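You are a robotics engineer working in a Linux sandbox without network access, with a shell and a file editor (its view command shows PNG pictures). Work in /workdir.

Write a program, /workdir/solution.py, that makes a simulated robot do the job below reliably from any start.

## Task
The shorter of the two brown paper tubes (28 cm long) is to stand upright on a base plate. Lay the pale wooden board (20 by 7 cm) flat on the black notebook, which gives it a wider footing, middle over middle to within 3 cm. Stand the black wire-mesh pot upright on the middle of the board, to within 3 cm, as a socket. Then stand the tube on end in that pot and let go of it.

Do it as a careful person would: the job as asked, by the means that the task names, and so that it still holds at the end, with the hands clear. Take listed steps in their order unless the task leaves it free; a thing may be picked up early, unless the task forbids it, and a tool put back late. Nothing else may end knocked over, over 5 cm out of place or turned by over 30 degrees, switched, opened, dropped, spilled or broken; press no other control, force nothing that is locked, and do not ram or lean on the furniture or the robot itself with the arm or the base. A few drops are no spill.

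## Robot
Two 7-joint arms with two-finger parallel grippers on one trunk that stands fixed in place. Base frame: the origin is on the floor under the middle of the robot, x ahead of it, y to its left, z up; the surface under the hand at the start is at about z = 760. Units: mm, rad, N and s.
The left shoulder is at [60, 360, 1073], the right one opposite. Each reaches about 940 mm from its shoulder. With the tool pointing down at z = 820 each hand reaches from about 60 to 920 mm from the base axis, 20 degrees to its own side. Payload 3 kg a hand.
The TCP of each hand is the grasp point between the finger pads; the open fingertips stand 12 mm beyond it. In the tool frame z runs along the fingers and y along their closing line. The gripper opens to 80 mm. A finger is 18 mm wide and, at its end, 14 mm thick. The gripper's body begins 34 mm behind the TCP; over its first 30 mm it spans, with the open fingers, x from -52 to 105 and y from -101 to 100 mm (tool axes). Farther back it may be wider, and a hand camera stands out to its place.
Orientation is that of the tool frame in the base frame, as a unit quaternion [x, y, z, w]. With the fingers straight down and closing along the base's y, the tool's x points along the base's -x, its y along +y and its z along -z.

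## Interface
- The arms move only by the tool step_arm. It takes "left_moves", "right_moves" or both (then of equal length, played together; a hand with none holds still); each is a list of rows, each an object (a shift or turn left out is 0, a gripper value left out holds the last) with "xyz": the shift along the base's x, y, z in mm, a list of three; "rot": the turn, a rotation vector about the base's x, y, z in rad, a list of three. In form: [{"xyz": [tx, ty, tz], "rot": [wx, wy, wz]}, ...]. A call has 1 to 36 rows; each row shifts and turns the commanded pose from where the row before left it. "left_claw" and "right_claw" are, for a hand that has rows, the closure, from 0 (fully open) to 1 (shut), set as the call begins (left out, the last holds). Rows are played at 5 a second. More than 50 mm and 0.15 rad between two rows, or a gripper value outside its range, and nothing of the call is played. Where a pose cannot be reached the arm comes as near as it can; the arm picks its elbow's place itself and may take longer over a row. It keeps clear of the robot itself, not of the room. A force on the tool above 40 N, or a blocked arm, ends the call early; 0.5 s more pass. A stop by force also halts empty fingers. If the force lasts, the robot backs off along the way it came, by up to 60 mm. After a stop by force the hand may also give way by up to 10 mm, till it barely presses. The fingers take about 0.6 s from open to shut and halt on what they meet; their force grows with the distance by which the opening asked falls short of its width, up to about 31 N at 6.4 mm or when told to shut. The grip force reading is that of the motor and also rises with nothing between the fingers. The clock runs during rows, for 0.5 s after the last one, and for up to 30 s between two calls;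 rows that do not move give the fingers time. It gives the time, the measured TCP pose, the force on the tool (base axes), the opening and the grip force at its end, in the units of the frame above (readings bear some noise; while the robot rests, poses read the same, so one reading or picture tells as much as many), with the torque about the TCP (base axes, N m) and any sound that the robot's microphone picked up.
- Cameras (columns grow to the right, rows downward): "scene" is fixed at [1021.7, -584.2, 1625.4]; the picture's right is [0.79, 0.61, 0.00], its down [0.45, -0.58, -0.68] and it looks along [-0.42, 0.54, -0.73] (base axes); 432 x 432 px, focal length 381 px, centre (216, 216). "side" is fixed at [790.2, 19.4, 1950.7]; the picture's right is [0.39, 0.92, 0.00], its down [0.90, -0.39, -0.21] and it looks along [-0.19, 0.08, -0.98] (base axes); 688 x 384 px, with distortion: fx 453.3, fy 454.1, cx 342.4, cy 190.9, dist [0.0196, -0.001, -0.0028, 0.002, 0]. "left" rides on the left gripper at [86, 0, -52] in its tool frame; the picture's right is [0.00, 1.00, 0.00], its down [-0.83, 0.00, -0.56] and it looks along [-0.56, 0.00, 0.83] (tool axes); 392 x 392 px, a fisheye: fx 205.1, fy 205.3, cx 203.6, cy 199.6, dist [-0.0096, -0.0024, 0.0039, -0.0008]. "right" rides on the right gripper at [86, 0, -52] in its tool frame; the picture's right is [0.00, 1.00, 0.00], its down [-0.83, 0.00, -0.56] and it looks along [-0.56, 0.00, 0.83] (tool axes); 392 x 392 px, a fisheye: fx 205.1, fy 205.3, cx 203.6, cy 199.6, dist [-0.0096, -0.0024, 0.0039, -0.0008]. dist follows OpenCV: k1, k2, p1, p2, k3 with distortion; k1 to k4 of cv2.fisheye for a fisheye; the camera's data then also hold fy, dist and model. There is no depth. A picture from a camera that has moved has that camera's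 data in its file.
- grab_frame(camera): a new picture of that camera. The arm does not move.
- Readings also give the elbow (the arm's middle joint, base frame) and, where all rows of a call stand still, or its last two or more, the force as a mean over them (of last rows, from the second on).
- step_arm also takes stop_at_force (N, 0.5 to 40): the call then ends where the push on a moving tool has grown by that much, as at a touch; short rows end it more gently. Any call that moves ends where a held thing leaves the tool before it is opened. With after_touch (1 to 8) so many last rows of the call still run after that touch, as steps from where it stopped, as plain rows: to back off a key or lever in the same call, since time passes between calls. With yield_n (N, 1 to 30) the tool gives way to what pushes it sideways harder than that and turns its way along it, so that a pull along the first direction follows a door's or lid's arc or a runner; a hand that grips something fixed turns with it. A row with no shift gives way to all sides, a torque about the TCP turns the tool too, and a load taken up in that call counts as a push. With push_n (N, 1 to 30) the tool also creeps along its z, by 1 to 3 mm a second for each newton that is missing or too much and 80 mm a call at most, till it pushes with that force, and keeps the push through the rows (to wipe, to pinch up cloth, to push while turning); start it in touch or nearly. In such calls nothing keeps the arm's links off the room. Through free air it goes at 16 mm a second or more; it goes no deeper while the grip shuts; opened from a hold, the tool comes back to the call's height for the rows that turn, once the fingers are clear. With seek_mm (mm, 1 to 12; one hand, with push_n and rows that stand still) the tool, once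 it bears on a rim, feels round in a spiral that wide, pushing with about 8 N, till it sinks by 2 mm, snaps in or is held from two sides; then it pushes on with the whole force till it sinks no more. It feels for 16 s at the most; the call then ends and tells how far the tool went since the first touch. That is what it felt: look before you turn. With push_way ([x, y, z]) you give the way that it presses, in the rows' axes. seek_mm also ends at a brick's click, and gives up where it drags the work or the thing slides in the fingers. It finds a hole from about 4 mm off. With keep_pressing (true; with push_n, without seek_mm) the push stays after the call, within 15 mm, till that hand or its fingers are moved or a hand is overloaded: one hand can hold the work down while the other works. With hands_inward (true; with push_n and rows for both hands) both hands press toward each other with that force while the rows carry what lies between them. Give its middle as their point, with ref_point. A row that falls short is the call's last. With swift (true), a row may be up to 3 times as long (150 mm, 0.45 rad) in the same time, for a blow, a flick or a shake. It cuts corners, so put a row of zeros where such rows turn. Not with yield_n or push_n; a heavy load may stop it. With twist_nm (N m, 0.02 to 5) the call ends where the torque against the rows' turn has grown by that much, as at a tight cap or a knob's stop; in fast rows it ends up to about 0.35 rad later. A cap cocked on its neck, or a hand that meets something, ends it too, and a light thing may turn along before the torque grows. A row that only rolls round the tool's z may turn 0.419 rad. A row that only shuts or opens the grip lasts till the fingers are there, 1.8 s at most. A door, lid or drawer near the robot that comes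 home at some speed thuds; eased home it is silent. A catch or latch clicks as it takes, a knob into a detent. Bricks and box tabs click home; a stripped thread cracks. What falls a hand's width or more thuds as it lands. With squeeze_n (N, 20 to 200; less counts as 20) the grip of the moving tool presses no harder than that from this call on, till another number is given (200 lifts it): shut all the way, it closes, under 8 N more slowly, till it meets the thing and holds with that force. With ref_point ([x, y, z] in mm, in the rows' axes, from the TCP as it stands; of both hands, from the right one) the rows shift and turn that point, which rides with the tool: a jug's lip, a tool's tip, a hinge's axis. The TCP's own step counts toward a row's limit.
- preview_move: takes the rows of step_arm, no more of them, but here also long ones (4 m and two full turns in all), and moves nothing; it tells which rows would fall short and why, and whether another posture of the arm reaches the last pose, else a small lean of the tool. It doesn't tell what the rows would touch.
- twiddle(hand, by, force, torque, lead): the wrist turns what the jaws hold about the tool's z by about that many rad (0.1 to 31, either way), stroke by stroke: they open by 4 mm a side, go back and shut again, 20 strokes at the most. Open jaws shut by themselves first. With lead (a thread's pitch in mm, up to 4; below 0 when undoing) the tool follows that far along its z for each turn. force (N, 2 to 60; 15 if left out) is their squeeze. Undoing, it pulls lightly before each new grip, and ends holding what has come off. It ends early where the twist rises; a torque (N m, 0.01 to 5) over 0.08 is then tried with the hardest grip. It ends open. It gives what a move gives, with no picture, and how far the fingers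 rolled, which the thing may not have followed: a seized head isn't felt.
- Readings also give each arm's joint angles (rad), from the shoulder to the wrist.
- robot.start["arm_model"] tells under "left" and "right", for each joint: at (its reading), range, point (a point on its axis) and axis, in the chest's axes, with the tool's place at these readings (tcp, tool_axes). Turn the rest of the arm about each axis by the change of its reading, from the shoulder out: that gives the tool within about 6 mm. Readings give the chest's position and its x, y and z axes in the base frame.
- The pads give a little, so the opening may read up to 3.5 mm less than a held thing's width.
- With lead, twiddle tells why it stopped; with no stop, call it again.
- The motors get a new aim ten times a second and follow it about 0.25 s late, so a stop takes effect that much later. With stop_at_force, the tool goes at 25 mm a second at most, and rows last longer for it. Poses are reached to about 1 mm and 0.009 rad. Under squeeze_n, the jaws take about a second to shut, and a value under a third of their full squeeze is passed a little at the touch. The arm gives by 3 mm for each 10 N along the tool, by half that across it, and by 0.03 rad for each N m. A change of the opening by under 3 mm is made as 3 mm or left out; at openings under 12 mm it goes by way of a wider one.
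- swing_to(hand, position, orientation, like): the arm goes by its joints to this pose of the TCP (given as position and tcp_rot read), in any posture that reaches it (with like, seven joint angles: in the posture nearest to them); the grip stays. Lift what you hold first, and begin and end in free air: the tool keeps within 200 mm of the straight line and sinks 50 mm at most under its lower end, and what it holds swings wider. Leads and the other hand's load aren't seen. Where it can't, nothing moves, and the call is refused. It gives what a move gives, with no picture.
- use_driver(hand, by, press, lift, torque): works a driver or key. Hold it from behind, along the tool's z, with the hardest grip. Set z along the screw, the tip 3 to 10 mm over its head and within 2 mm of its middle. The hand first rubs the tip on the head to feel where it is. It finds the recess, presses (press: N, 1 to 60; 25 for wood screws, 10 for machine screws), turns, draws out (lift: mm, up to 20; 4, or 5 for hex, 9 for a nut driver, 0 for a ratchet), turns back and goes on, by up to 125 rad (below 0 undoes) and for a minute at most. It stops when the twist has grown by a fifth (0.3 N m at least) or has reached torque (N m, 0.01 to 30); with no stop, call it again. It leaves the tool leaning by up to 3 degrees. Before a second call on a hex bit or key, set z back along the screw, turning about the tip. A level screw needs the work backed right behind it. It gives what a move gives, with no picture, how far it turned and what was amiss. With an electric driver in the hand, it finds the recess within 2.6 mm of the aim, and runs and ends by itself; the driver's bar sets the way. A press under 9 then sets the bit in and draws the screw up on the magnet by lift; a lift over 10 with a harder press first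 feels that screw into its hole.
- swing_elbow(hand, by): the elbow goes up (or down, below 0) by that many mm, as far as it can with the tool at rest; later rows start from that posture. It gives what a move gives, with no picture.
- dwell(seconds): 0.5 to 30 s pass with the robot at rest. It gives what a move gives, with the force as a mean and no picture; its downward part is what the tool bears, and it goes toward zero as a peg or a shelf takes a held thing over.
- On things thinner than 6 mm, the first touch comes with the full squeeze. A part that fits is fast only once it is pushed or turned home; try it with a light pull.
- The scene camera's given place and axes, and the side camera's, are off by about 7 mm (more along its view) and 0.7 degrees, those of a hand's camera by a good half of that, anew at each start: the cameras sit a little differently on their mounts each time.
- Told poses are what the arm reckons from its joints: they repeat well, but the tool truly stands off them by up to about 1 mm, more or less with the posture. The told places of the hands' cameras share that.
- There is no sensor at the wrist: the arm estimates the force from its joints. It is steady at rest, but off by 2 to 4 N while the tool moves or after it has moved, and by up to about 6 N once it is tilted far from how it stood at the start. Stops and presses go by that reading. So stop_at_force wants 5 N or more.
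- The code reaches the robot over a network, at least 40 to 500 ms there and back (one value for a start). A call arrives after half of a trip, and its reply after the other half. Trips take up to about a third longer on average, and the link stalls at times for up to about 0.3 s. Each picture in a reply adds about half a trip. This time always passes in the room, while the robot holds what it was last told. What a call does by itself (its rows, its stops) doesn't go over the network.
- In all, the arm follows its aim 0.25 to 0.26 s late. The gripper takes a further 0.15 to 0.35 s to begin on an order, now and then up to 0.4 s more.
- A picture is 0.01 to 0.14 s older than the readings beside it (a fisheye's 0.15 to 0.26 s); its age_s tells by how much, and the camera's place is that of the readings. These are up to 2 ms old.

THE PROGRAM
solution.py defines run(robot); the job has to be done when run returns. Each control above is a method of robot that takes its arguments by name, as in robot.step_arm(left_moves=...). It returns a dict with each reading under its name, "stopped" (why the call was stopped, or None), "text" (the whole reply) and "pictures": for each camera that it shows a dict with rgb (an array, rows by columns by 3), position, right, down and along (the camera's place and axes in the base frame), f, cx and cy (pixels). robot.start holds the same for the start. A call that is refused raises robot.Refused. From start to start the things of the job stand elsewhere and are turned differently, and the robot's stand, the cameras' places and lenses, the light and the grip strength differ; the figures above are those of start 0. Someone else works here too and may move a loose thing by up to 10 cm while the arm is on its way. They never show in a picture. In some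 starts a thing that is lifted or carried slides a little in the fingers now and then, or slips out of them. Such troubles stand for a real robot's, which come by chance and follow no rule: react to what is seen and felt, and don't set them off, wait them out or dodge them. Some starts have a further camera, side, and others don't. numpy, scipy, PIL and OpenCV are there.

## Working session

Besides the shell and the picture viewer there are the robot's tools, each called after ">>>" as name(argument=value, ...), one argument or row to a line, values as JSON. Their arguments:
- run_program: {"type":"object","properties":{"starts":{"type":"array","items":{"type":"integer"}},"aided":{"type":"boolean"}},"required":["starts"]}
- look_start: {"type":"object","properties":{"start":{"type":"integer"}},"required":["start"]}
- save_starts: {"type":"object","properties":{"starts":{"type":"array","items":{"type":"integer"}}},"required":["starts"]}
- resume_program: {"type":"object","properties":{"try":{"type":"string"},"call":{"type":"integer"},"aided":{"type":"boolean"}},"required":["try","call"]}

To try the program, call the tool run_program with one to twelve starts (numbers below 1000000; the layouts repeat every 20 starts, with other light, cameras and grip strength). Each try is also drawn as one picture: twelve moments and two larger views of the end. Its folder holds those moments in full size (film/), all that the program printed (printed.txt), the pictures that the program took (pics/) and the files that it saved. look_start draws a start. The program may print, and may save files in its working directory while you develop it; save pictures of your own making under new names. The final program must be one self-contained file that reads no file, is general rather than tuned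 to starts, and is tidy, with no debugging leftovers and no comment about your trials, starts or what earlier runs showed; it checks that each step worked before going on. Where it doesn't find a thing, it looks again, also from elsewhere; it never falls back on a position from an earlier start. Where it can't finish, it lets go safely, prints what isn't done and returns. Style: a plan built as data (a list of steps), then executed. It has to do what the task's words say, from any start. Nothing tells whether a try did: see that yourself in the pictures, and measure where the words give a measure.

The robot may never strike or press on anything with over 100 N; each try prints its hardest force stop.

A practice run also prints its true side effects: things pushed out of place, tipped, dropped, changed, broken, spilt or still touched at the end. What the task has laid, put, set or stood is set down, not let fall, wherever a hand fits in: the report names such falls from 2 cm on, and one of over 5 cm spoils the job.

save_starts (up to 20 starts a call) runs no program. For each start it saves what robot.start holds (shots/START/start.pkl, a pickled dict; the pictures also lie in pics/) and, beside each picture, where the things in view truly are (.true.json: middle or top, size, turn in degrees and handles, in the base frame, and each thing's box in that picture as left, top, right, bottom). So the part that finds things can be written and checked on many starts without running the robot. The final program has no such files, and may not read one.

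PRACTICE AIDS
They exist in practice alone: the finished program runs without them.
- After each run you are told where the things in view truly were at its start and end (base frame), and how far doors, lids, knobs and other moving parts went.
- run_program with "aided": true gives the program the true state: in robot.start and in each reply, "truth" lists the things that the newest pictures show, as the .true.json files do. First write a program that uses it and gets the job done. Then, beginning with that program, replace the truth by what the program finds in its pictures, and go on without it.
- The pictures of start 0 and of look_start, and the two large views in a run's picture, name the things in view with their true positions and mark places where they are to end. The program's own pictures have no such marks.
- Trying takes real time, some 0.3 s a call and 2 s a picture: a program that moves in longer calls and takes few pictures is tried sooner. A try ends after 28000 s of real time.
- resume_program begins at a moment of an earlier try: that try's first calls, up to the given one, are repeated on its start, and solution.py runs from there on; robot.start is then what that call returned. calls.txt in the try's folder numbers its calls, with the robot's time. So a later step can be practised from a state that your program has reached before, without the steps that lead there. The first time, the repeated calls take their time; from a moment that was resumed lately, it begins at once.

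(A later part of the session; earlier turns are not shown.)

>>> run_program(
  starts=[0,7,8],
  aided=true,
)

```text
start 0: the program ran to its end; ended at 232 s after 342 calls; force stops 0; side effects: none; picture: runs/010_start0/film.png
truly, at the start (base frame, mm): scrap board middle [705.0, -344.0, 766.0], turned 90.0 degrees; notebook middle [678.0, -135.0, 766.0], turned -90.0 degrees; pen pot middle [728.0, 498.0, 809.0], turned 172.0 degrees; short kraft paper roll middle [693.0, 234.0, 788.0], turned 172.0 degrees; stapler arm middle [885.0, -78.0, 801.0], turned to -0.0 degrees (shut 0.0, open 9.0)
truly, at the end (base frame, mm): scrap board middle [680.0, -137.0, 779.0], turned 180.0 degrees; notebook middle [678.0, -135.0, 766.0], turned -90.0 degrees; pen pot middle [728.0, 498.0, 809.0], turned 172.0 degrees; short kraft paper roll middle [693.0, 234.0, 788.0], turned 172.0 degrees; glue stick cap middle [935.0, -350.0, 842.0], turned -70.0 degrees; bone folder middle [855.0, -315.0, 763.0], turned 96.0 degrees; glue nozzle cap middle [975.0, -230.0, 896.0], turned -110.0 degrees; glue stick middle [935.0, -350.0, 804.0], turned -70.0 degrees; spare slat middle [855.0, 470.0, 762.0], turned 91.0 degrees; spring clamp arm middle [917.0, -470.0, 773.0], turned to -0.0 degrees (shut 0.0, open 36.0); white glue bottle middle [975.0, -230.0, 823.0], turned -110.0 degrees; spring clamp middle [914.0, -501.0, 773.0], turned 2.0 degrees; stapler arm middle [885.0, -78.0, 801.0], turned to -0.0 degrees (shut 0.0, open 9.0)
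truly, parts that move: stapler arm turns from 0 (shut) to 9 (open) degrees: -0 at the start, -0 to -0 on the way, -0 at the end; spring clamp arm turns from 0 (shut) to 36 (open) degrees: -0 at the start, -0 to -0 on the way, -0 at the end; spring clamp arm turns from 0 (shut) to 36 (open) degrees: -0 at the start, -0 to -0 on the way, -0 at the end; spring clamp arm turns from 0 (shut) to 36 (open) degrees: -0 at the start, -0 to -0 on the way, -0 at the end; binder clip handle turns from 0 (shut) to 42 (open) degrees: -0 at the start, -0 to -0 on the way, -0 at the end; binder clip handle turns from 0 (shut) to 42 (open) degrees: -0 at the start, -0 to -0 on the way, -0 at the end
Next: lay the board flat on the middle of the notebook.
Setback: there is no free way to set the board down.
Next: lay the board flat on the middle of the notebook.
Setback: there is no free way to set the board down.
Next: stand the pot upright on the middle of the board.
Setback: neither hand has a free way to take and place the pot.
Next: stand the pot upright on the middle of the board.
Setback: neither hand has a free way to take and place the pot.
Next: stand the pot upright on the middle of the board.
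Setback: neither hand has a free way to take and place the pot.
Next: stand the pot upright on the middle of the board.
Setback: neither hand has a free way to take and place the pot.
Next: stand the pot upright on the middle of the board.
Setback: neither hand has a free way to take and place the pot.
Next: stand the pot upright on the middle of the board.
Setback: neither hand has a free way to take and place the pot.
Next: stand the pot upright on the middle of the board.
Setback: neither hand has a free way to take and place the pot.
Next: stand the pot upright on the middle of the board.
Setback: neither hand has a free way to take and place the pot.
Next: stand the pot upright on the middle of the board.
Setback: neither hand has a free way to take and place the pot.
Next: stand the pot upright on the middle of the board.
Setback: neither hand has a free way to take and place the pot.
Next: stand the pot upright on the middle of the board.
Setback: neither hand has a free way to take and place the pot.
Next: stand the pot upright on the middle of the board.
Setback: neither hand has a free way to take and place the pot.
Next: stand the pot upright on the middle of the board.
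Setback: neither hand has a free way to take and place the pot.
Next: stand the pot upright on the middle of the board.
Setback: neither hand has a free way to take and place the pot.
Not done: stand the pot upright on the middle of the board.
Not done: stand the tube on end in the pot.

start 7: the program ran to its end; ended at 1436 s after 761 calls; force stops 0; side effects: none; picture: runs/010_start7/film.png
truly, at the start (base frame, mm): scrap board middle [595.0, -234.0, 766.0], turned 90.0 degrees; notebook middle [636.0, 65.0, 766.0], turned 89.0 degrees; pen pot middle [680.0, 507.0, 809.0], turned -57.0 degrees; short kraft paper roll middle [740.0, 190.0, 788.0], turned -180.0 degrees; glue nozzle cap middle [925.0, -230.0, 896.0], turned -110.0 degrees; stapler arm middle [835.0, -79.0, 801.0], turned to -0.0 degrees (shut 0.0, open 9.0); spare slat middle [805.0, 470.0, 762.0], turned 91.0 degrees; glue stick cap middle [885.0, -350.0, 842.0], turned -70.0 degrees; stapler middle [835.0, -80.0, 776.0], turned 98.0 degrees; white glue bottle middle [925.0, -230.0, 823.0], turned -110.0 degrees
truly, at the end (base frame, mm): scrap board middle [638.0, 65.0, 779.0], turned -1.0 degrees; notebook middle [636.0, 65.0, 766.0], turned 89.0 degrees; pen pot middle [636.0, 61.0, 834.0], turned -53.0 degrees; short kraft paper roll middle [634.0, 63.0, 930.0], turned 95.0 degrees; glue stick cap middle [885.0, -350.0, 842.0], turned -70.0 degrees; glue nozzle cap middle [925.0, -230.0, 896.0], turned -110.0 degrees; bone folder middle [805.0, -315.0, 763.0], turned 96.0 degrees; glue stick middle [885.0, -350.0, 804.0], turned -70.0 degrees; spare slat middle [805.0, 470.0, 762.0], turned 91.0 degrees; spring clamp arm middle [867.0, -470.0, 773.0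], turned to -0.0 degrees (shut 0.0, open 36.0); white glue bottle middle [925.0, -230.0, 823.0], turned -110.0 degrees; spring clamp middle [864.0, -501.0, 773.0], turned 2.0 degrees; stapler arm middle [835.0, -79.0, 801.0], turned to -0.0 degrees (shut 0.0, open 9.0); bamboo skewer middle [924.0, 459.0, 761.0], turned 90.0 degrees; spring clamp arm middle [841.0, -589.0, 773.0], turned to -0.0 degrees (shut 0.0, open 36.0); bamboo skewer middle [939.0, 441.0, 761.0], turned 89.0 degrees
truly, parts that move: stapler arm turns from 0 (shut) to 9 (open) degrees: -0 at the start, -0 to -0 on the way, -0 at the end; spring clamp arm turns from 0 (shut) to 36 (open) degrees: -0 at the start, -0 to -0 on the way, -0 at the end; spring clamp arm turns from 0 (shut) to 36 (open) degrees: -0 at the start, -0 to -0 on the way, -0 at the end; spring clamp arm turns from 0 (shut) to 36 (open) degrees: -0 at the start, -0 to -0 on the way, -0 at the end; binder clip handle turns from 0 (shut) to 42 (open) degrees: -0 at the start, -0 to -0 on the way, -0 at the end; binder clip handle turns from 0 (shut) to 42 (open) degrees: -0 at the start, -0 to -0 on the way, -0 at the end; binder clip handle turns from 0 (shut) to 42 (open) degrees: -0 at the start, -0 to -0 on the way, -0 at the end; left glasses arm turns from 0 (shut) to 72 (open) degrees: 0 at the start, 0 to 0 on the way, 0 at the end
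Next: lay the board flat on the middle of the notebook.
Next: stand the pot upright on the middle of the board.
Next: stand the tube on end in the pot.
Setback: the tube does not come to rest at the right height.
Next: stand the tube on end in the pot.
Next: put the tube aside.
Setback: there is no free way to set the tube down.
Next: put the tube aside.
Setback: the tube does not keep still.
Next: put the tube aside.
Setback: there is no free way to set the tube down.
Next: stand the tube on end in the pot.
Next: put the tube aside.
Setback: there is no free way to set the tube down.
Next: put the tube aside.
Setback: there is no free way to set the tube down.
Next: put the tube aside.
Next: stand the tube on end in the pot.
Next: put the tube aside.
Setback: there is no free way to set the tube down.
Next: put the tube aside.
Setback: there is no free way to set the tube down.
Next: put the tube aside.
Next: stand the tube on end in the pot.
Not done: stand the pot upright on the middle of the board.
Not done: stand the tube on end in the pot.

start 8: the program ran to its end; ended at 900 s after 476 calls; force stops 0; side effects: none; picture: runs/010_start8/film.png
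truly, at the start (base frame, mm): scrap board middle [591.0, -282.0, 766.0], turned 90.0 degrees; notebook middle [723.0, -14.0, 766.0], turned -30.0 degrees; pen pot middle [653.0, 476.0, 809.0], turned 170.0 degrees; short kraft paper roll middle [778.0, 289.0, 788.0], turned 17.0 degrees; bone folder middle [855.0, -265.0, 763.0], turned 96.0 degrees; glue nozzle cap middle [975.0, -180.0, 896.0], turned -110.0 degrees; glue stick cap middle [935.0, -300.0, 842.0], turned -70.0 degrees; stapler arm middle [885.0, -28.0, 801.0], turned to -0.0 degrees (shut 0.0, open 9.0)
truly, at the end (base frame, mm): scrap board middle [727.0, -13.0, 779.0], turned 59.0 degrees; notebook middle [723.0, -14.0, 766.0], turned -30.0 degrees; pen pot middle [654.0, 477.0, 809.0], turned 178.0 degrees; short kraft paper roll middle [694.0, 259.0, 788.0], turned -162.0 degrees; glue stick cap middle [935.0, -300.0, 842.0], turned -70.0 degrees; bone folder middle [855.0, -265.0, 763.0], turned 96.0 degrees; glue stick middle [935.0, -300.0, 804.0], turned -70.0 degrees; glue nozzle cap middle [975.0, -180.0, 896.0], turned -110.0 degrees; spring clamp arm middle [917.0, -420.0, 773.0], turned to -0.0 degrees (shut 0.0, open 36.0); spare slat middle [855.0, 520.0, 762.0], turned 91.0 degrees; spring clamp middle [914.0, -451.0, 773.0], turned 2.0 degrees; spring clamp arm middle [891.0, -539.0, 773.0], turned to -0.0 degrees (shut 0.0, open 36.0)
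truly, parts that move: stapler arm turns from 0 (shut) to 9 (open) degrees: -0 at the start, -0 to -0 on the way, -0 at the end; spring clamp arm turns from 0 (shut) to 36 (open) degrees: -0 at the start, -0 to -0 on the way, -0 at the end; spring clamp arm turns from 0 (shut) to 36 (open) degrees: -0 at the start, -0 to -0 on the way, -0 at the end; binder clip handle turns from 0 (shut) to 42 (open) degrees: -0 at the start, -0 to -0 on the way, -0 at the end; binder clip handle turns from 0 (shut) to 42 (open) degrees: -0 at the start, -0 to -0 on the way, -0 at the end; spring clamp arm turns from 0 (shut) to 36 (open) degrees: -0 at the start, -0 to -0 on the way, -0 at the end; binder clip handle turns from 0 (shut) to 42 (open) degrees: -0 at the start, -0 to -0 on the way, -0 at the end; left glasses arm turns from 0 (shut) to 72 (open) degrees: 0 at the start, 0 to 0 on the way, 0 at the end
Next: lay the board flat on the middle of the notebook.
Next: stand the pot upright on the middle of the board.
Next: stand the tube on end in the pot.
Next: put the tube aside.
Setback: the tube does not come to rest at the right height.
Next: lay the board flat on the middle of the notebook.
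Setback: neither hand has a free way to take and place the board.
Next: lay the board flat on the middle of the notebook.
Setback: neither hand has a free way to take and place the board.
Next: lay the board flat on the middle of the notebook.
Setback: neither hand has a free way to take and place the board.
Next: lay the board flat on the middle of the notebook.
Setback: neither hand has a free way to take and place the board.
Next: lay the board flat on the middle of the notebook.
Setback: neither hand has a free way to take and place the board.
Next: lay the board flat on the middle of the notebook.
Setback: neither hand has a free way to take and place the board.
Next: lay the board flat on the middle of the notebook.
Setback: neither hand has a free way to take and place the board.
Next: lay the board flat on the middle of the notebook.
Setback: neither hand has a free way to take and place the board.
Next: put the pot aside.
Next: lay the board flat on the middle of the notebook.
Setback: neither hand has a free way to take and place the board.
Next: lay the board flat on the middle of the notebook.
Setback: neither hand has a free way to take and place the board.
Next: lay the board flat on the middle of the notebook.
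Setback: neither hand has a free way to take and place the board.
Not done: lay the board flat on the middle of the notebook.
Not done: stand the pot upright on the middle of the board.
Not done: stand the tube on end in the pot.
```

```bash
cd /workdir; grep -n "" runs/010_start7/res.txt | sed -n 1,125p | cut -c1-190
```

```text
1:   2.0 #1   mv l 7 [650, 340, 1080] [180, 0, 0] op79.9 F [-1, 1, 0] 
2:   4.8 #2   mv r 11 [650, -340, 1080] [180, 0, 0] op79.9 F [0, -1, 0] 
3:   4.8 #3 calib left [4.8, 2.2, -0.9] [0.9]
4:   4.8 #4 calib right [2.8, 2.6, -4.9] [0.95]
5:   4.8 #6 find notebook [2, 3] True [0.79, 0.78, 0.87] [634, 67, 766] yaw 179 lean 0.0 err [-2.3, 2.4, 0.5]
6:   4.8 #6 find board [2, 3] True [0.88, 0.88, 0.88] [592, -235, 766] yaw 90 lean 0.0 err [-2.5, -1.4, 0.0]
7:   4.8 #6 find pot [2, 3] True [0.69, 0.69, 0.68] [681, 509, 809] yaw 0 lean 0.0 err [0.7, 1.8, 0.0]
8:   4.8 #6 find tube [2, 3] True [0.71, 0.71, 0.71] [738, 187, 788] yaw -180 lean 90.0 err [-1.6, -2.6, 0.0]
9:   4.8 #6 STEP lay the board flat on the middle of the notebook
10:  20.9 #10   mv l 19 [578, 273, 1046] [105, 0, -46] op79.9 F [-2, 1, 0] 
11:  25.7 #11   mv r 19 [592, -235, 915] [270, 0, 0] op74.0 F [1, -2, 1] 
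12:  26.7 #12   mv r 2 [593, -235, 914] [270, 0, 0] op74.0 F [1, -1, 2] 
13:  26.7 #13 find board [4] True [0.91, 0.91] [596, -236, 766] yaw 89 lean 0.0 err [0.7, -2.1, 0.0]
14:  28.8 #14   mv r 6 [596, -236, 829] [270, 0, 0] op74.0 F [0, -2, 1] 
15:  28.8 #15 find board [5] True [0.87, 0.88] [595, -235, 766] yaw 90 lean 0.0 err [-0.1, -1.0, 0.0]
16:  32.4 #16   mv r 13 [594, -236, 775] [270, 0, 0] op74.0 F [0, -1, 2] 
17:  34.9 #17   mv r 5 [594, -235, 775] [270, 0, 0] op59.2 F [0, -1, 2] 
18:  36.6 #19   mv r 5 [594, -235, 847] [270, 0, 0] op59.2 F [1, -2, -1]  board[595, -233, 838]y90t0
19:  36.6 #21 find notebook [7] True [0.74, 0.87] [636, 71, 766] yaw -178 lean 0.0 err [0.1, 6.0, 0.5]
20:  36.6 #21 load board [6, 7] [0.84] prior 0.82 kept [594, -235, 839] yaw 90 lean 0.0 err [-0.7, -1.8, 0.6]
21:  41.8 #23   mv r 18 [636, 70, 846] [182, 0, 0] op59.2 F [0, -1, 0]  board[637, 70, 837]y2t0
22:  41.8 #25 find notebook [9] True [0.65, 0.74] [636, 65, 766] yaw 178 lean 0.0 err [0.4, 0.3, 0.5]
23:  41.8 #25 load board [8, 9] [0.84] prior 0.80 kept [636, 70, 838] yaw 2 lean 0.1 err [-2.0, 0.1, 0.6]
24:  44.1 #27   mv r 4 [637, 66, 846] [178, 0, 0] op59.2 F [0, -1, -1]  board[639, 66, 838]y-1t0
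25:  44.1 #29 find notebook [11] True [0.66, 0.73] [636, 65, 766] yaw 178 lean 0.0 err [0.3, 0.3, 0.5]
26:  44.1 #29 load board [10, 11] [0.81] prior 0.76 NEW 3.1 [638, 66, 839] yaw -2 lean 1.0 err [-0.9, -0.3, 1.2]
27:  48.0 #31   mv r 12 [635, 66, 798] [178, 0, 1] op59.2 F [0, -2, 1]  board[637, 65, 789]y-1t1
28:  50.3 #32   mv r 15 [636, 65, 788] [178, 0, 0] op59.2 F [0, -2, 1] stopped in row 8 (right hand): TOUCH board[637, 65, 779]y-1t0
29:  52.3 #33   mv r 5 [636, 65, 788] [178, 0, 1] op74.3 F [1, -1, 1] 
30:  54.9 #34   mv r 10 [637, 66, 907] [178, 0, 1] op74.3 F [0, -1, 0] 
31:  54.9 #36 find notebook [12, 13] True [0.71, 0.9] [634, 65, 766] yaw 179 lean 0.0 err [-1.8, -0.2, 0.5]
32:  54.9 #36 find board [12, 13] True [0.88, 0.89] [635, 65, 779] yaw -2 lean 0.0 err [-2.2, -1.5, 0.0]
33:  60.3 #37   mv r 18 [650, -341, 1080] [180, 0, 0] op79.9 F [0, -1, 0] 
34:  64.8 #38   mv l 19 [650, 340, 1080] [180, 0, 0] op79.9 F [1, 0, 0] 
35:  64.8 #40 find notebook [14, 15] True [0.71, 0.81] [634, 65, 766] yaw 179 lean 0.0 err [-1.8, -0.2, 0.5]
36:  64.8 #40 find pot [14, 15] True [0.7, 0.68] [681, 509, 809] yaw 0 lean 0.0 err [0.8, 1.9, 0.0]
37:  64.8 #40 find tube [14, 15] True [0.69, 0.7] [738, 187, 788] yaw -180 lean 90.0 err [-1.9, -2.7, 0.0]
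38:  64.8 #40 find board [14, 15] True [0.81, 0.85] [635, 65, 779] yaw -2 lean 0.0 err [-2.2, -1.5, 0.0]
39:  64.8 #40 STEP stand the pot upright on the middle of the board
40:  70.4 #44   mv r 15 [461, -57, 1045] [215, 0, -46] op79.9 F [1, -2, 0] 
41:  73.1 #45   mv l 11 [681, 548, 984] [180, 0, 0] op38.3 F [0, 0, 0] 
42:  74.1 #46   mv l 2 [681, 547, 984] [180, 0, 0] op38.3 F [0, 0, 0] 
43:  74.1 #47 find pot [16] True [0.82, 0.82] [679, 507, 809] yaw 0 lean 0.0 err [-1.0, -0.0, 0.0]
44:  76.5 #48   mv l 6 [679, 545, 899] [180, 0, 0] op38.3 F [0, 1, 1] 
45:  76.5 #49 find pot [17] True [0.83, 0.85] [680, 507, 809] yaw 0 lean 0.0 err [-0.2, 0.2, 0.0]
46:  80.4 #50   mv l 14 [680, 546, 844] [180, 0, 0] op38.3 F [-1, 1, 1] 
47:  82.4 #51   mv l 5 [680, 546, 844] [180, 0, 0] op4.9 F [-1, 1, 1]  pot[681, 509, 809]y-55t0
48:  84.1 #53   mv l 5 [680, 546, 916] [180, 0, 0] op4.9 F [0, 0, 0]  pot[680, 509, 881]y-55t0
49:  84.1 #55 find board [19] True [0.82, 0.83] [635, 65, 779] yaw -2 lean 0.0 err [-2.2, -1.5, 0.0]
50:  84.1 #55 load pot [18, 19] [0.84] prior 0.81 kept [680, 508, 881] yaw 27 lean 0.3 err [-0.4, -1.5, -0.9]
51:  91.0 #57   mv l 26 [637, 102, 916] [178, 0, 0] op4.7 F [0, 1, 0]  pot[634, 65, 881]y-55t3
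52:  91.0 #59 find board [21] True [0.79, 0.78] [635, 65, 779] yaw -2 lean 0.0 err [-2.2, -1.5, 0.0]
53:  91.0 #59 load pot [20, 21] [0.84] prior 0.71 NEW 5.3 [634, 65, 882] yaw -12 lean 3.3 err [-0.4, -0.4, 1.1]
54:  93.5 #61   mv l 4 [636, 103, 915] [178, 0, -3] op4.7 F [0, 1, 0]  pot[636, 65, 880]y-55t0
55:  93.5 #63 find board [23] True [0.8, 0.81] [635, 65, 779] yaw -2 lean 0.0 err [-2.2, -1.5, 0.0]
56:  93.5 #63 load pot [22, 23] [0.85] prior 0.84 kept [635, 65, 881] yaw -112 lean 0.5 err [-1.2, 0.2, 0.7]
57:  96.9 #65   mv l 9 [637, 102, 880] [178, 1, -3] op4.7 F [-1, 0, 0]  pot[637, 64, 846]y-55t1
58:  99.3 #66   mv l 15 [637, 102, 869] [178, 1, -3] op4.7 F [0, 2, 1] stopped in row 9 (left hand): TOUCH pot[636, 64, 834]y-55t1
59: 101.3 #67   mv l 5 [637, 102, 869] [178, 1, -3] op37.6 F [0, 2, 0] 
60: 103.8 #68   mv l 10 [630, 104, 988] [178, 1, -3] op37.6 F [0, 0, 0] 
61: 103.8 #70 find board [24, 25] True [0.8, 0.83] [635, 65, 779] yaw -2 lean 0.0 err [-2.2, -1.5, 0.0]
62: 103.8 #70 find pot [24, 25] True [0.65, 0.63] [635, 64, 834] yaw 178 lean 0.0 err [-0.6, -0.2, 0.0]
63: 108.4 #71   mv l 12 [650, 341, 1080] [180, 0, 0] op79.7 F [0, 0, 1] 
64: 112.0 #72   mv r 15 [650, -340, 1079] [180, 0, 0] op79.9 F [0, -1, 0] 
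65: 112.0 #74 find notebook [26, 27] True [0.76, 0.83] [634, 65, 766] yaw 179 lean 0.0 err [-1.8, -0.2, 0.5]
66: 112.0 #74 find tube [26, 27] True [0.71, 0.72] [738, 187, 788] yaw -180 lean 90.0 err [-1.8, -2.6, 0.0]
67: 112.0 #74 find board [26, 27] True [0.78, 0.8] [635, 65, 779] yaw -2 lean 0.0 err [-2.2, -1.5, 0.0]
68: 112.0 #74 find pot [26, 27] True [0.58, 0.6, 0.58, 0.58, 0.6] [635, 64, 834] yaw 178 lean 0.0 err [-0.6, -0.2, 0.0]
69: 112.0 #74 STEP stand the tube on end in the pot
70: 119.1 #78   mv r 15 [460, -58, 1047] [215, 0, -46] op79.9 F [1, -3, 0] 
71: 121.9 #79   mv l 11 [716, 186, 932] [180, 0, 0] op79.7 F [-1, 1, 0] 
72: 122.8 #80   mv l 2 [717, 188, 932] [180, 0, 0] op79.7 F [-1, 1, 0] 
73: 122.8 #81 find tube [28] True [0.75, 0.8] [739, 192, 788] yaw 180 lean 90.0 err [-0.9, 1.5, 0.0]
74: 125.2 #82   mv l 6 [717, 192, 847] [180, 0, 0] op79.7 F [-1, 1, 1] 
75: 125.2 #83 find tube [29] True [0.68, 0.76] [739, 189, 788] yaw -180 lean 90.0 err [-1.5, -1.0, 0.0]
76: 129.1 #84   mv l 14 [717, 189, 792] [180, 0, 0] op79.7 F [0, 0, 2] 
77: 131.8 #85   mv l 5 [717, 189, 792] [180, 0, 0] op45.5 F [0, 0, 2] 
78: 134.9 #87   mv l 11 [716, 188, 984] [180, 0, 0] op45.7 F [-1, 0, 0]  roll[740, 189, 978]y-180t1
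79: 134.9 #89 find pot [31] True [0.71, 0.72] [635, 64, 834] yaw 178 lean 0.0 err [-0.6, -0.2, 0.0]
80: 134.9 #89 load tube [30, 31] [0.64] prior 0.53 NEW 12.9 [733, 188, 972] yaw -179 lean 88.3 err [-7.5, -1.2, -5.5]
81: 142.4 #91   mv l 28 [636, 75, 1073] [268, 0, 89] op45.7 F [-2, 3, 0]  roll[636, 69, 1049]y-179t90
82: 142.4 #93 find pot [33] True [0.75, 0.75] [635, 64, 834] yaw 178 lean 0.0 err [-0.6, -0.2, 0.0]
83: 142.4 #93 load tube [32, 33] [0.62] prior 0.38 NEW 22.3 [632, 66, 1046] yaw 32 lean 4.7 err [-4.1, -3.0, -2.7]
84: 145.4 #95   mv l 5 [638, 71, 1084] [264, 6, 86] op45.7 F [-2, 3, 0]  roll[639, 66, 1060]y-150t87
85: 145.4 #97 find pot [35] True [0.75, 0.76] [635, 64, 834] yaw 178 lean 0.0 err [-0.6, -0.2, 0.0]
86: 145.4 #97 load tube [34, 35] [0.67] prior 0.46 NEW 10.0 [637, 64, 1064] yaw 135 lean 1.1 err [-1.7, -3.0, 3.7]
87: 148.0 #99   mv l 4 [635, 70, 1076] [265, 5, 85] op45.7 F [-1, 2, 1]  roll[637, 66, 1052]y-136t86
88: 148.0 #101 find pot [37] True [0.76, 0.74] [635, 64, 834] yaw 178 lean 0.0 err [-0.6, -0.2, 0.0]
89: 148.0 #101 load tube [36, 37] [0.69] prior 0.66 kept [635, 63, 1056] yaw -105 lean 0.2 err [-2.2, -3.5, 3.9]
90: 151.7 #103   mv l 25 [636, 71, 1047] [265, 5, 85] op45.7 F [-2, 2, 2] stopped in row 9 (left hand): TOUCH roll[638, 67, 1023]y-131t86
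91: 153.0 #105   mv l 3 [636, 72, 1074] [265, 5, 85] op45.5 F [-2, 1, -1]  roll[638, 67, 1050]y-131t86
92: 153.0 #107 find pot [39] True [0.74, 0.77] [635, 64, 834] yaw 178 lean 0.0 err [-0.6, -0.2, 0.0]
93: 153.0 #107 load tube [38, 39] [0.7] prior 0.64 NEW 9.8 [634, 64, 1053] yaw -116 lean 3.4 err [-3.5, -2.6, 3.2]
94: 155.8 #109   mv l 4 [638, 72, 1077] [266, 3, 88] op45.5 F [-3, 2, -1]  roll[638, 66, 1053]y-159t89
95: 155.8 #111 find pot [41] True [0.74, 0.77] [635, 64, 834] yaw 178 lean 0.0 err [-0.6, -0.2, 0.0]
96: 155.8 #111 load tube [40, 41] [0.67] prior 0.66 kept [635, 63, 1057] yaw 158 lean 0.3 err [-2.7, -2.7, 3.7]
97: 159.4 #113   mv l 26 [638, 72, 1048] [266, 3, 88] op45.5 F [-3, 2, 1] stopped in row 9 (left hand): TOUCH roll[639, 67, 1023]y-138t88
98: 160.8 #115   mv l 3 [638, 72, 1074] [266, 3, 88] op45.5 F [-2, 2, -1]  roll[639, 67, 1050]y-138t88
99: 160.8 #117 find pot [43] True [0.75, 0.77] [635, 64, 834] yaw 178 lean 0.0 err [-0.6, -1.2, 0.0]
100: 160.8 #117 load tube [42, 43] [0.67] prior 0.64 kept [636, 64, 1054] yaw 12 lean 0.2 err [-3.3, -3.5, 3.8]
101: 164.3 #119   mv l 25 [638, 72, 1047] [266, 3, 88] op45.7 F [-2, 2, 1] stopped in row 8 (left hand): TOUCH roll[638, 68, 1023]y-119t87
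102: 164.3 #119 SETBACK the tube does not come to rest at the right height
103: 166.0 #121   mv l 5 [638, 72, 1115] [266, 3, 88] op45.7 F [-2, 2, -2]  roll[638, 68, 1091]y-120t87
104: 166.0 #123 load tube [44, 45] [0.73] prior 0.57 NEW 28.2 [640, 64, 1089] yaw -121 lean 8.2 err [2.1, -4.5, -2.1]
105: 173.0 #125   mv l 27 [714, 258, 872] [182, -1, 5] op45.7 F [0, 0, 0]  roll[737, 260, 865]y-178t4
106: 173.0 #127 load tube [46, 47] [0.7] prior 0.53 NEW 13.6 [742, 259, 859] yaw -178 lean 86.3 err [4.7, -1.2, -5.6]
107: 175.3 #129   mv l 4 [710, 257, 871] [181, -1, 1] op45.7 F [0, 2, 0]  roll[734, 257, 866]y-179t2
108: 175.3 #131 load tube [48, 49] [0.7] prior 0.72 kept [738, 257, 860] yaw -180 lean 89.8 err [5.2, -0.3, -5.7]
109: 179.7 #133   mv l 15 [709, 258, 811] [181, -1, 1] op45.7 F [-1, 0, 0]  roll[734, 259, 805]y-179t2
110: 182.7 #134   mv l 15 [710, 258, 794] [181, 0, 2] op45.7 F [0, -1, 2] stopped in row 12 (left hand): TOUCH roll[734, 259, 788]y-179t1
111: 184.6 #135   mv l 5 [710, 258, 794] [181, 0, 2] op79.7 F [0, -1, 2]  roll[734, 247, 788]y-180t27
112: 187.0 #136   mv l 9 [714, 258, 914] [181, -1, 2] op79.7 F [-1, 1, -2]  roll[734, 249, 788]y-180t22
113: 189.6 #137   mv l 10 [650, 340, 1080] [180, 0, 0] op79.7 F [0, 1, 0] 
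114: 193.2 #138   mv r 15 [650, -340, 1080] [180, 0, 0] op79.9 F [1, -2, 0] 
115: 193.2 #140 find notebook [50, 51] True [0.79, 0.83] [634, 65, 766] yaw 179 lean 0.0 err [-1.8, -0.2, 0.5]
116: 193.2 #140 find board [50, 51] True [0.8, 0.83] [635, 65, 779] yaw -2 lean 0.0 err [-2.2, -1.5, 0.0]
117: 193.2 #140 find pot [50, 51] True [0.59, 0.61, 0.6, 0.58, 0.62] [635, 64, 834] yaw 178 lean 0.0 err [-1.6, -0.2, 0.0]
118: 193.2 #140 find tube [50, 51] True [0.76, 0.77] [733, 246, 788] yaw 180 lean 90.0 err [-1.4, -2.8, 0.0]
119: 193.2 #140 STEP stand the tube on end in the pot
120: 200.6 #144   mv r 15 [462, -58, 1045] [215, 0, -46] op79.9 F [1, -2, 0] 
121: 203.2 #145   mv l 10 [712, 246, 932] [180, 0, 0] op79.7 F [0, 2, 0] 
122: 204.1 #146   mv l 2 [710, 246, 933] [180, 0, 0] op79.7 F [0, 2, 0] 
123: 204.1 #147 find tube [52] True [0.83, 0.82] [734, 251, 788] yaw 179 lean 90.0 err [-0.2, 1.6, 0.0]
124: 206.4 #148   mv l 6 [712, 251, 846] [179, 0, 0] op79.7 F [0, 0, 0] 
125: 206.4 #149 find tube [53] True [0.85, 0.87] [734, 251, 788] yaw 180 lean 90.0 err [-0.3, 1.5, 0.0]
```

```bash
cd /workdir; grep -n "" runs/010_start8/res.txt | sed -n 30,125p | cut -c1-190; grep -n "" runs/010_start0/res.txt | sed -n 8,20p | cut -c1-190; grep -c preview runs/010_start0/res.txt;  sed -n 100,108p runs/010_start0/calls.txt | cut -c1-300
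```

```text
30:  53.2 #34   mv r 9 [726, -13, 907] [239, 0, 0] op74.3 F [0, -1, 0] 
31:  53.2 #36 find notebook [12, 13] True [0.79, 0.88] [725, -14, 766] yaw 59 lean 0.0 err [2.0, -0.3, 0.5]
32:  53.2 #36 find board [12, 13] True [0.85, 0.87] [727, -14, 779] yaw 58 lean 0.0 err [0.2, -0.5, 0.0]
33:  58.1 #37   mv r 16 [650, -341, 1080] [180, 0, 0] op80.0 F [-1, 0, 0] 
34:  61.7 #38   mv l 14 [649, 340, 1080] [180, 0, 0] op80.0 F [0, 2, 0] 
35:  61.7 #40 find notebook [14, 15] True [0.66, 0.76] [725, -14, 766] yaw 59 lean 0.0 err [2.0, -0.3, 0.5]
36:  61.7 #40 find pot [14, 15] True [0.66, 0.66] [654, 478, 809] yaw 0 lean 0.0 err [1.1, 1.9, 0.0]
37:  61.7 #40 find tube [14, 15] True [0.76, 0.76] [777, 289, 788] yaw 18 lean 90.0 err [-0.8, 0.3, 0.0]
38:  61.7 #40 find board [14, 15] True [0.73, 0.81] [727, -14, 779] yaw 58 lean 0.0 err [0.2, -0.5, 0.0]
39:  61.7 #40 STEP stand the pot upright on the middle of the board
40:  67.0 #44   mv r 14 [553, -136, 1046] [215, 0, -46] op80.0 F [-4, 2, 0] 
41:  70.0 #45   mv l 10 [650, 516, 984] [187, 0, 0] op38.2 F [-2, 2, 0] 
42:  71.0 #46   mv l 2 [649, 516, 984] [187, 0, 0] op38.2 F [-1, 2, -1] 
43:  71.0 #47 find pot [16] True [0.8, 0.8] [652, 477, 809] yaw 0 lean 0.0 err [-1.0, 1.2, 0.0]
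44:  73.2 #48   mv l 6 [647, 515, 900] [188, 0, 0] op38.2 F [0, 1, 1] 
45:  73.2 #49 find pot [17] True [0.85, 0.85] [653, 477, 809] yaw 0 lean 0.0 err [-0.2, 0.7, 0.0]
46:  77.1 #50   mv l 14 [648, 514, 844] [187, 0, 0] op38.2 F [-1, 1, 0] 
47:  79.1 #51   mv l 5 [648, 514, 844] [187, 0, 0] op2.9 F [-1, 2, 1] 
48:  80.7 #53   mv l 5 [648, 515, 915] [187, 0, 0] op2.9 F [-2, 2, -2]  pot[653, 478, 881]y172t0
49:  80.7 #55 find board [19] True [0.82, 0.82] [727, -14, 779] yaw 58 lean 0.0 err [0.2, -0.5, 0.0]
50:  80.7 #55 load pot [18, 19] [0.8] prior 0.73 NEW 3.0 [653, 478, 882] yaw -74 lean 0.6 err [-0.5, 0.5, 1.1]
51:  88.0 #57   mv l 28 [718, 23, 914] [193, 0, 0] op2.9 F [-1, 2, -1]  pot[727, -13, 879]y178t0
52:  88.0 #59 find board [21] True [0.7, 0.72] [727, -14, 779] yaw 58 lean 0.0 err [0.2, -0.5, 0.0]
53:  88.0 #59 load pot [20, 21] [0.81] prior 0.78 kept [727, -13, 881] yaw 19 lean 0.1 err [-0.5, 0.4, 1.9]
54:  91.3 #61   mv l 9 [718, 22, 879] [193, 0, 0] op2.9 F [-2, 2, -1]  pot[728, -14, 844]y178t0
55:  93.7 #62   mv l 15 [718, 22, 869] [193, 0, 0] op2.9 F [-2, 1, 0] stopped in row 9 (left hand): TOUCH pot[728, -14, 834]y178t0
56:  95.7 #63   mv l 5 [718, 22, 869] [193, 0, 0] op37.8 F [-2, 1, 0] 
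57:  98.0 #64   mv l 9 [718, 23, 988] [193, 0, 0] op37.8 F [0, 1, 0] 
58:  98.0 #66 find board [22, 23] True [0.84, 0.86] [727, -14, 779] yaw 58 lean 0.0 err [0.2, -0.5, 0.0]
59:  98.0 #66 find pot [22, 23] True [0.61, 0.61, 0.6, 0.61, 0.61] [728, -14, 834] yaw -115 lean 0.0 err [0.9, 0.4, 0.0]
60: 104.7 #67   mv l 15 [650, 340, 1080] [180, 0, 0] op79.8 F [0, 2, 0] 
61: 108.0 #68   mv r 13 [650, -340, 1080] [180, 0, 0] op80.0 F [-1, -1, -1] 
62: 108.0 #70 find notebook [24, 25] True [0.73, 0.79] [725, -14, 766] yaw 59 lean 0.0 err [2.0, -0.3, 0.5]
63: 108.0 #70 find tube [24, 25] True [0.74, 0.75] [777, 290, 788] yaw 17 lean 90.0 err [-1.5, 1.1, 0.0]
64: 108.0 #70 find board [24, 25] True [0.7, 0.75] [727, -14, 779] yaw 58 lean 0.0 err [0.2, -0.5, 0.0]
65: 108.0 #70 find pot [24, 25] True [0.6, 0.64, 0.6, 0.6, 0.62] [728, -14, 834] yaw -115 lean 0.0 err [0.9, 0.4, 0.0]
66: 108.0 #70 STEP stand the tube on end in the pot
67: 114.5 #74   mv r 14 [554, -136, 1046] [215, 0, -46] op80.0 F [-3, 0, -1] 
68: 117.1 #75   mv l 10 [756, 284, 932] [197, 0, 0] op79.8 F [-1, 2, 0] 
69: 118.1 #76   mv l 2 [755, 284, 932] [197, 0, 0] op79.8 F [-1, 2, 0] 
70: 118.1 #77 find tube [26] True [0.8, 0.82] [777, 290, 788] yaw 17 lean 90.0 err [-0.6, 0.9, 0.0]
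71: 120.2 #78   mv l 6 [756, 283, 847] [197, 0, 0] op79.8 F [-2, 2, -1] 
72: 120.2 #79 find tube [27] True [0.72, 0.74] [776, 290, 788] yaw 16 lean 90.0 err [-1.9, 0.8, 0.0]
73: 123.7 #80   mv l 13 [756, 284, 792] [197, 0, 0] op79.8 F [-1, 2, 0] 
74: 126.9 #81   mv l 5 [756, 284, 792] [197, 0, 0] op45.6 F [-1, 2, 0] 
75: 129.2 #83   mv l 8 [755, 284, 914] [197, 0, 0] op45.6 F [0, 1, -2]  roll[777, 290, 910]y17t0
76: 129.2 #85 find pot [29] True [0.72, 0.74] [728, -14, 834] yaw -115 lean 0.0 err [0.9, 0.4, 0.0]
77: 129.2 #85 load tube [28, 29] [0.64] prior 0.58 NEW 12.3 [785, 293, 905] yaw 16 lean 89.6 err [8.0, 3.0, -4.9]
78: 136.7 #87   mv l 28 [730, -4, 1088] [269, -1, 90] op45.6 F [-5, 2, 0]  roll[729, -9, 1065]y-149t90
79: 136.7 #89 find pot [31] True [0.73, 0.75] [728, -14, 834] yaw -115 lean 0.0 err [0.9, 0.4, 0.0]
80: 136.7 #89 load tube [30, 31] [0.68] prior 0.47 NEW 11.9 [727, -11, 1066] yaw 142 lean 1.1 err [-1.3, -2.4, 1.2]
81: 139.6 #91   mv l 6 [728, -6, 1078] [283, 1, 91] op45.6 F [-6, 0, 0]  roll[729, -12, 1055]y-57t91
82: 139.6 #93 find pot [33] True [0.72, 0.74] [728, -14, 834] yaw -115 lean 0.0 err [0.9, 0.4, 0.0]
83: 139.6 #93 load tube [32, 33] [0.63] prior 0.59 kept [728, -14, 1055] yaw -45 lean 0.3 err [-1.0, -2.4, 0.3]
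84: 146.3 #95   mv l 25 [728, -5, 965] [283, 1, 91] op45.6 F [-5, 0, 0]  roll[729, -11, 943]y-56t91
85: 148.8 #96   mv l 16 [728, -6, 954] [283, 1, 91] op45.6 F [-5, 1, 1] stopped in row 9 (left hand): TOUCH roll[729, -11, 931]y-33t90
86: 150.9 #97   mv l 5 [728, -6, 954] [283, 1, 91] op79.6 F [-4, 2, 1] 
87: 153.5 #98   mv l 10 [700, 112, 953] [283, 1, 91] op79.6 F [-4, 1, 1] 
88: 153.5 #100 find pot [34, 35] True [0.52, 0.58, 0.53, 0.52, 0.54] [728, -15, 834] yaw -115 lean 0.0 err [1.2, -0.7, 0.0]
89: 153.5 #100 find tube [34, 35] True [0.63, 0.75] [727, -6, 931] yaw 101 lean 3.8 err [-1.7, 4.9, 0.2]
90: 162.0 #101   mv l 27 [650, 340, 1080] [180, 0, 0] op79.6 F [-1, 2, -1] 
91: 165.6 #102   mv r 14 [649, -340, 1080] [180, 0, 0] op80.0 F [-1, 0, 0] 
92: 165.6 #104 find notebook [36, 37] True [0.73, 0.79] [725, -14, 766] yaw 59 lean 0.0 err [2.0, -0.3, 0.5]
93: 165.6 #104 find board [36, 37] True [0.73, 0.73] [727, -14, 779] yaw 58 lean 0.0 err [0.2, -0.5, 0.0]
94: 165.6 #104 find pot [36, 37] False [0.42, 0.45, 0.41, 0.41, 0.45] None 
95: 165.6 #104 find tube [36, 37] True [0.47, 0.52, 0.5, 0.5, 0.54] [727, -6, 931] yaw 101 lean 3.8 err [-1.7, 4.9, 0.2]
96: 165.6 #104 find pot [36, 37] False [0.42, 0.42, 0.45] None 
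97: 177.4 #106   mv l 10 [640, 170, 1150] [180, 0, 0] op79.6 F [-1, 1, -1] 
98: 180.0 #108   mv r 10 [641, -170, 1150] [180, 0, 0] op80.0 F [0, -1, 0] 
99: 180.0 #110 find pot [38, 39] False [0.36, 0.36, 0.41] None 
100: 188.8 #112   mv l 13 [479, 260, 1090] [140, 0, -40] op79.6 F [-2, 1, 0] 
101: 192.0 #114   mv r 13 [480, -260, 1090] [220, 0, -40] op80.0 F [-3, 0, -2] 
102: 192.0 #116 find pot [40, 41] False [0.4, 0.4, 0.42] None 
103: 201.0 #118   mv l 14 [599, 559, 1080] [180, 0, 0] op79.6 F [-1, 2, 0] 
104: 204.5 #120   mv r 14 [600, -560, 1080] [180, 0, 0] op80.0 F [0, -2, 0] 
105: 204.5 #122 find pot [42, 43] False [0.41, 0.41, 0.41] None 
106: 213.3 #124   mv l 13 [731, 301, 1110] [180, 0, -23] op79.6 F [-2, 1, 1] 
107: 216.6 #126   mv r 13 [730, -300, 1110] [180, 0, -23] op80.0 F [-2, 0, 0] 
108: 216.6 #128 find pot [44, 45] False [0.45, 0.45, 0.45] None 
109: 216.6 #128 STEP put the tube aside
110: 229.3 #131   mv l 30 [696, 134, 961] [283, 0, 86] op79.6 F [-4, 2, 1] 
111: 230.4 #132   mv l 2 [694, 132, 962] [283, 0, 87] op79.6 F [-4, 1, 0] 
112: 230.4 #133 find tube [46] True [0.73, 0.79] [728, -5, 931] yaw 101 lean 3.8 err [-1.0, 5.7, 0.2]
113: 232.5 #134   mv l 6 [715, 51, 958] [283, 1, 86] op79.6 F [-5, 1, 1] 
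114: 232.5 #135 find tube [47] True [0.68, 0.84] [727, -6, 929] yaw -13 lean 0.4 err [-1.9, 5.1, -2.1]
115: 233.8 #136   mv l 2 [713, 52, 950] [283, 1, 90] op79.6 F [-5, 2, 1] 
116: 233.8 #137 find tube [48] True [0.83, 0.84] [727, -7, 929] yaw -13 lean 0.4 err [-1.6, 4.4, -2.1]
117: 237.7 #138   mv l 14 [726, -3, 950] [283, 0, 90] op79.6 F [-5, 2, 1] 
118: 240.8 #139   mv l 5 [726, -3, 950] [283, 0, 90] op45.4 F [-5, 2, 1] 
119: 243.5 #141   mv l 10 [726, -3, 1117] [283, 0, 90] op45.4 F [-4, 1, 0]  roll[728, -12, 1097]y8t90
120: 243.5 #143 load tube [49, 50] [0.68] prior 0.35 NEW 105.3 [728, -18, 1197] yaw -48 lean 1.4 err [-0.5, -5.7, 100.3]
121: 251.3 #145   mv l 32 [852, 320, 875] [198, 30, 0] op45.4 F [-3, 0, 0]  roll[872, 321, 868]y18t30
122: 251.3 #147 load tube [51, 52] [0.73] prior 0.61 NEW 35.7 [745, 277, 860] yaw 18 lean 89.6 err [-126.5, -43.6, -8.1]
123: 259.6 #149   mv l 35 [668, 257, 876] [18, 0, 0] op45.4 F [0, 2, -2]  roll[648, 250, 868]y-162t1
124: 259.6 #151 load tube [53, 54] [0.71] prior 0.63 NEW 52.1 [732, 282, 847] yaw -163 lean 88.5 err [83.5, 30.8, -21.5]
125: 262.4 #153   mv l 6 [712, 265, 888] [17, 0, 2] op45.4 F [-2, 2, 0]  roll[693, 258, 879]y-163t1
8:   5.1 #6 find tube [2, 3] True [0.79, 0.79, 0.81] [694, 231, 788] yaw -8 lean 90.0 err [0.7, -2.6, 0.0]
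9:   5.1 #6 STEP lay the board flat on the middle of the notebook
10:  21.9 #10   mv l 18 [479, -71, 1046] [160, 0, -46] op80.0 F [-1, -1, 0] 
11:  26.8 #11   mv r 19 [705, -346, 914] [270, 0, 0] op74.1 F [0, -2, 1] 
12:  27.9 #12   mv r 2 [705, -346, 914] [270, 0, 0] op74.1 F [-1, -2, 1] 
13:  27.9 #13 find board [4] True [0.91, 0.91] [705, -344, 766] yaw 90 lean 0.0 err [-0.2, -0.3, 0.0]
14:  30.3 #14   mv r 6 [705, -344, 830] [270, 0, 0] op74.1 F [-1, -2, 1] 
15:  30.3 #15 find board [5] True [0.91, 0.91] [705, -344, 766] yaw 90 lean 0.0 err [-0.3, -0.2, 0.0]
16:  34.2 #16   mv r 14 [705, -344, 774] [270, 0, 0] op74.1 F [1, 0, 1] 
17:  36.3 #17   mv r 5 [705, -344, 774] [270, 0, 0] op59.5 F [1, -1, 1] 
18:  36.3 #17 SETBACK there is no free way to set the board down
19:  38.3 #19   mv r 5 [705, -344, 848] [270, 0, 0] op59.5 F [1, -2, 0]  board[705, -344, 840]y90t0
20:  38.3 #21 load board [6, 7] [0.89] prior 0.90 kept [705, -344, 839] yaw 90 lean 0.4 err [0.3, -0.2, -0.8]
0
100 126.0 s grab_frame
101 127.6 s preview_move
102 127.8 s preview_move
103 128.0 s preview_move
104 128.2 s preview_move
105 128.4 s preview_move
106 128.6 s preview_move
107 128.8 s preview_move
108 129.1 s preview_move
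```

```bash
cd /workdir; python3 dev/show.py runs/010_start7 30 31 32 33
```

```text
(no output)
```

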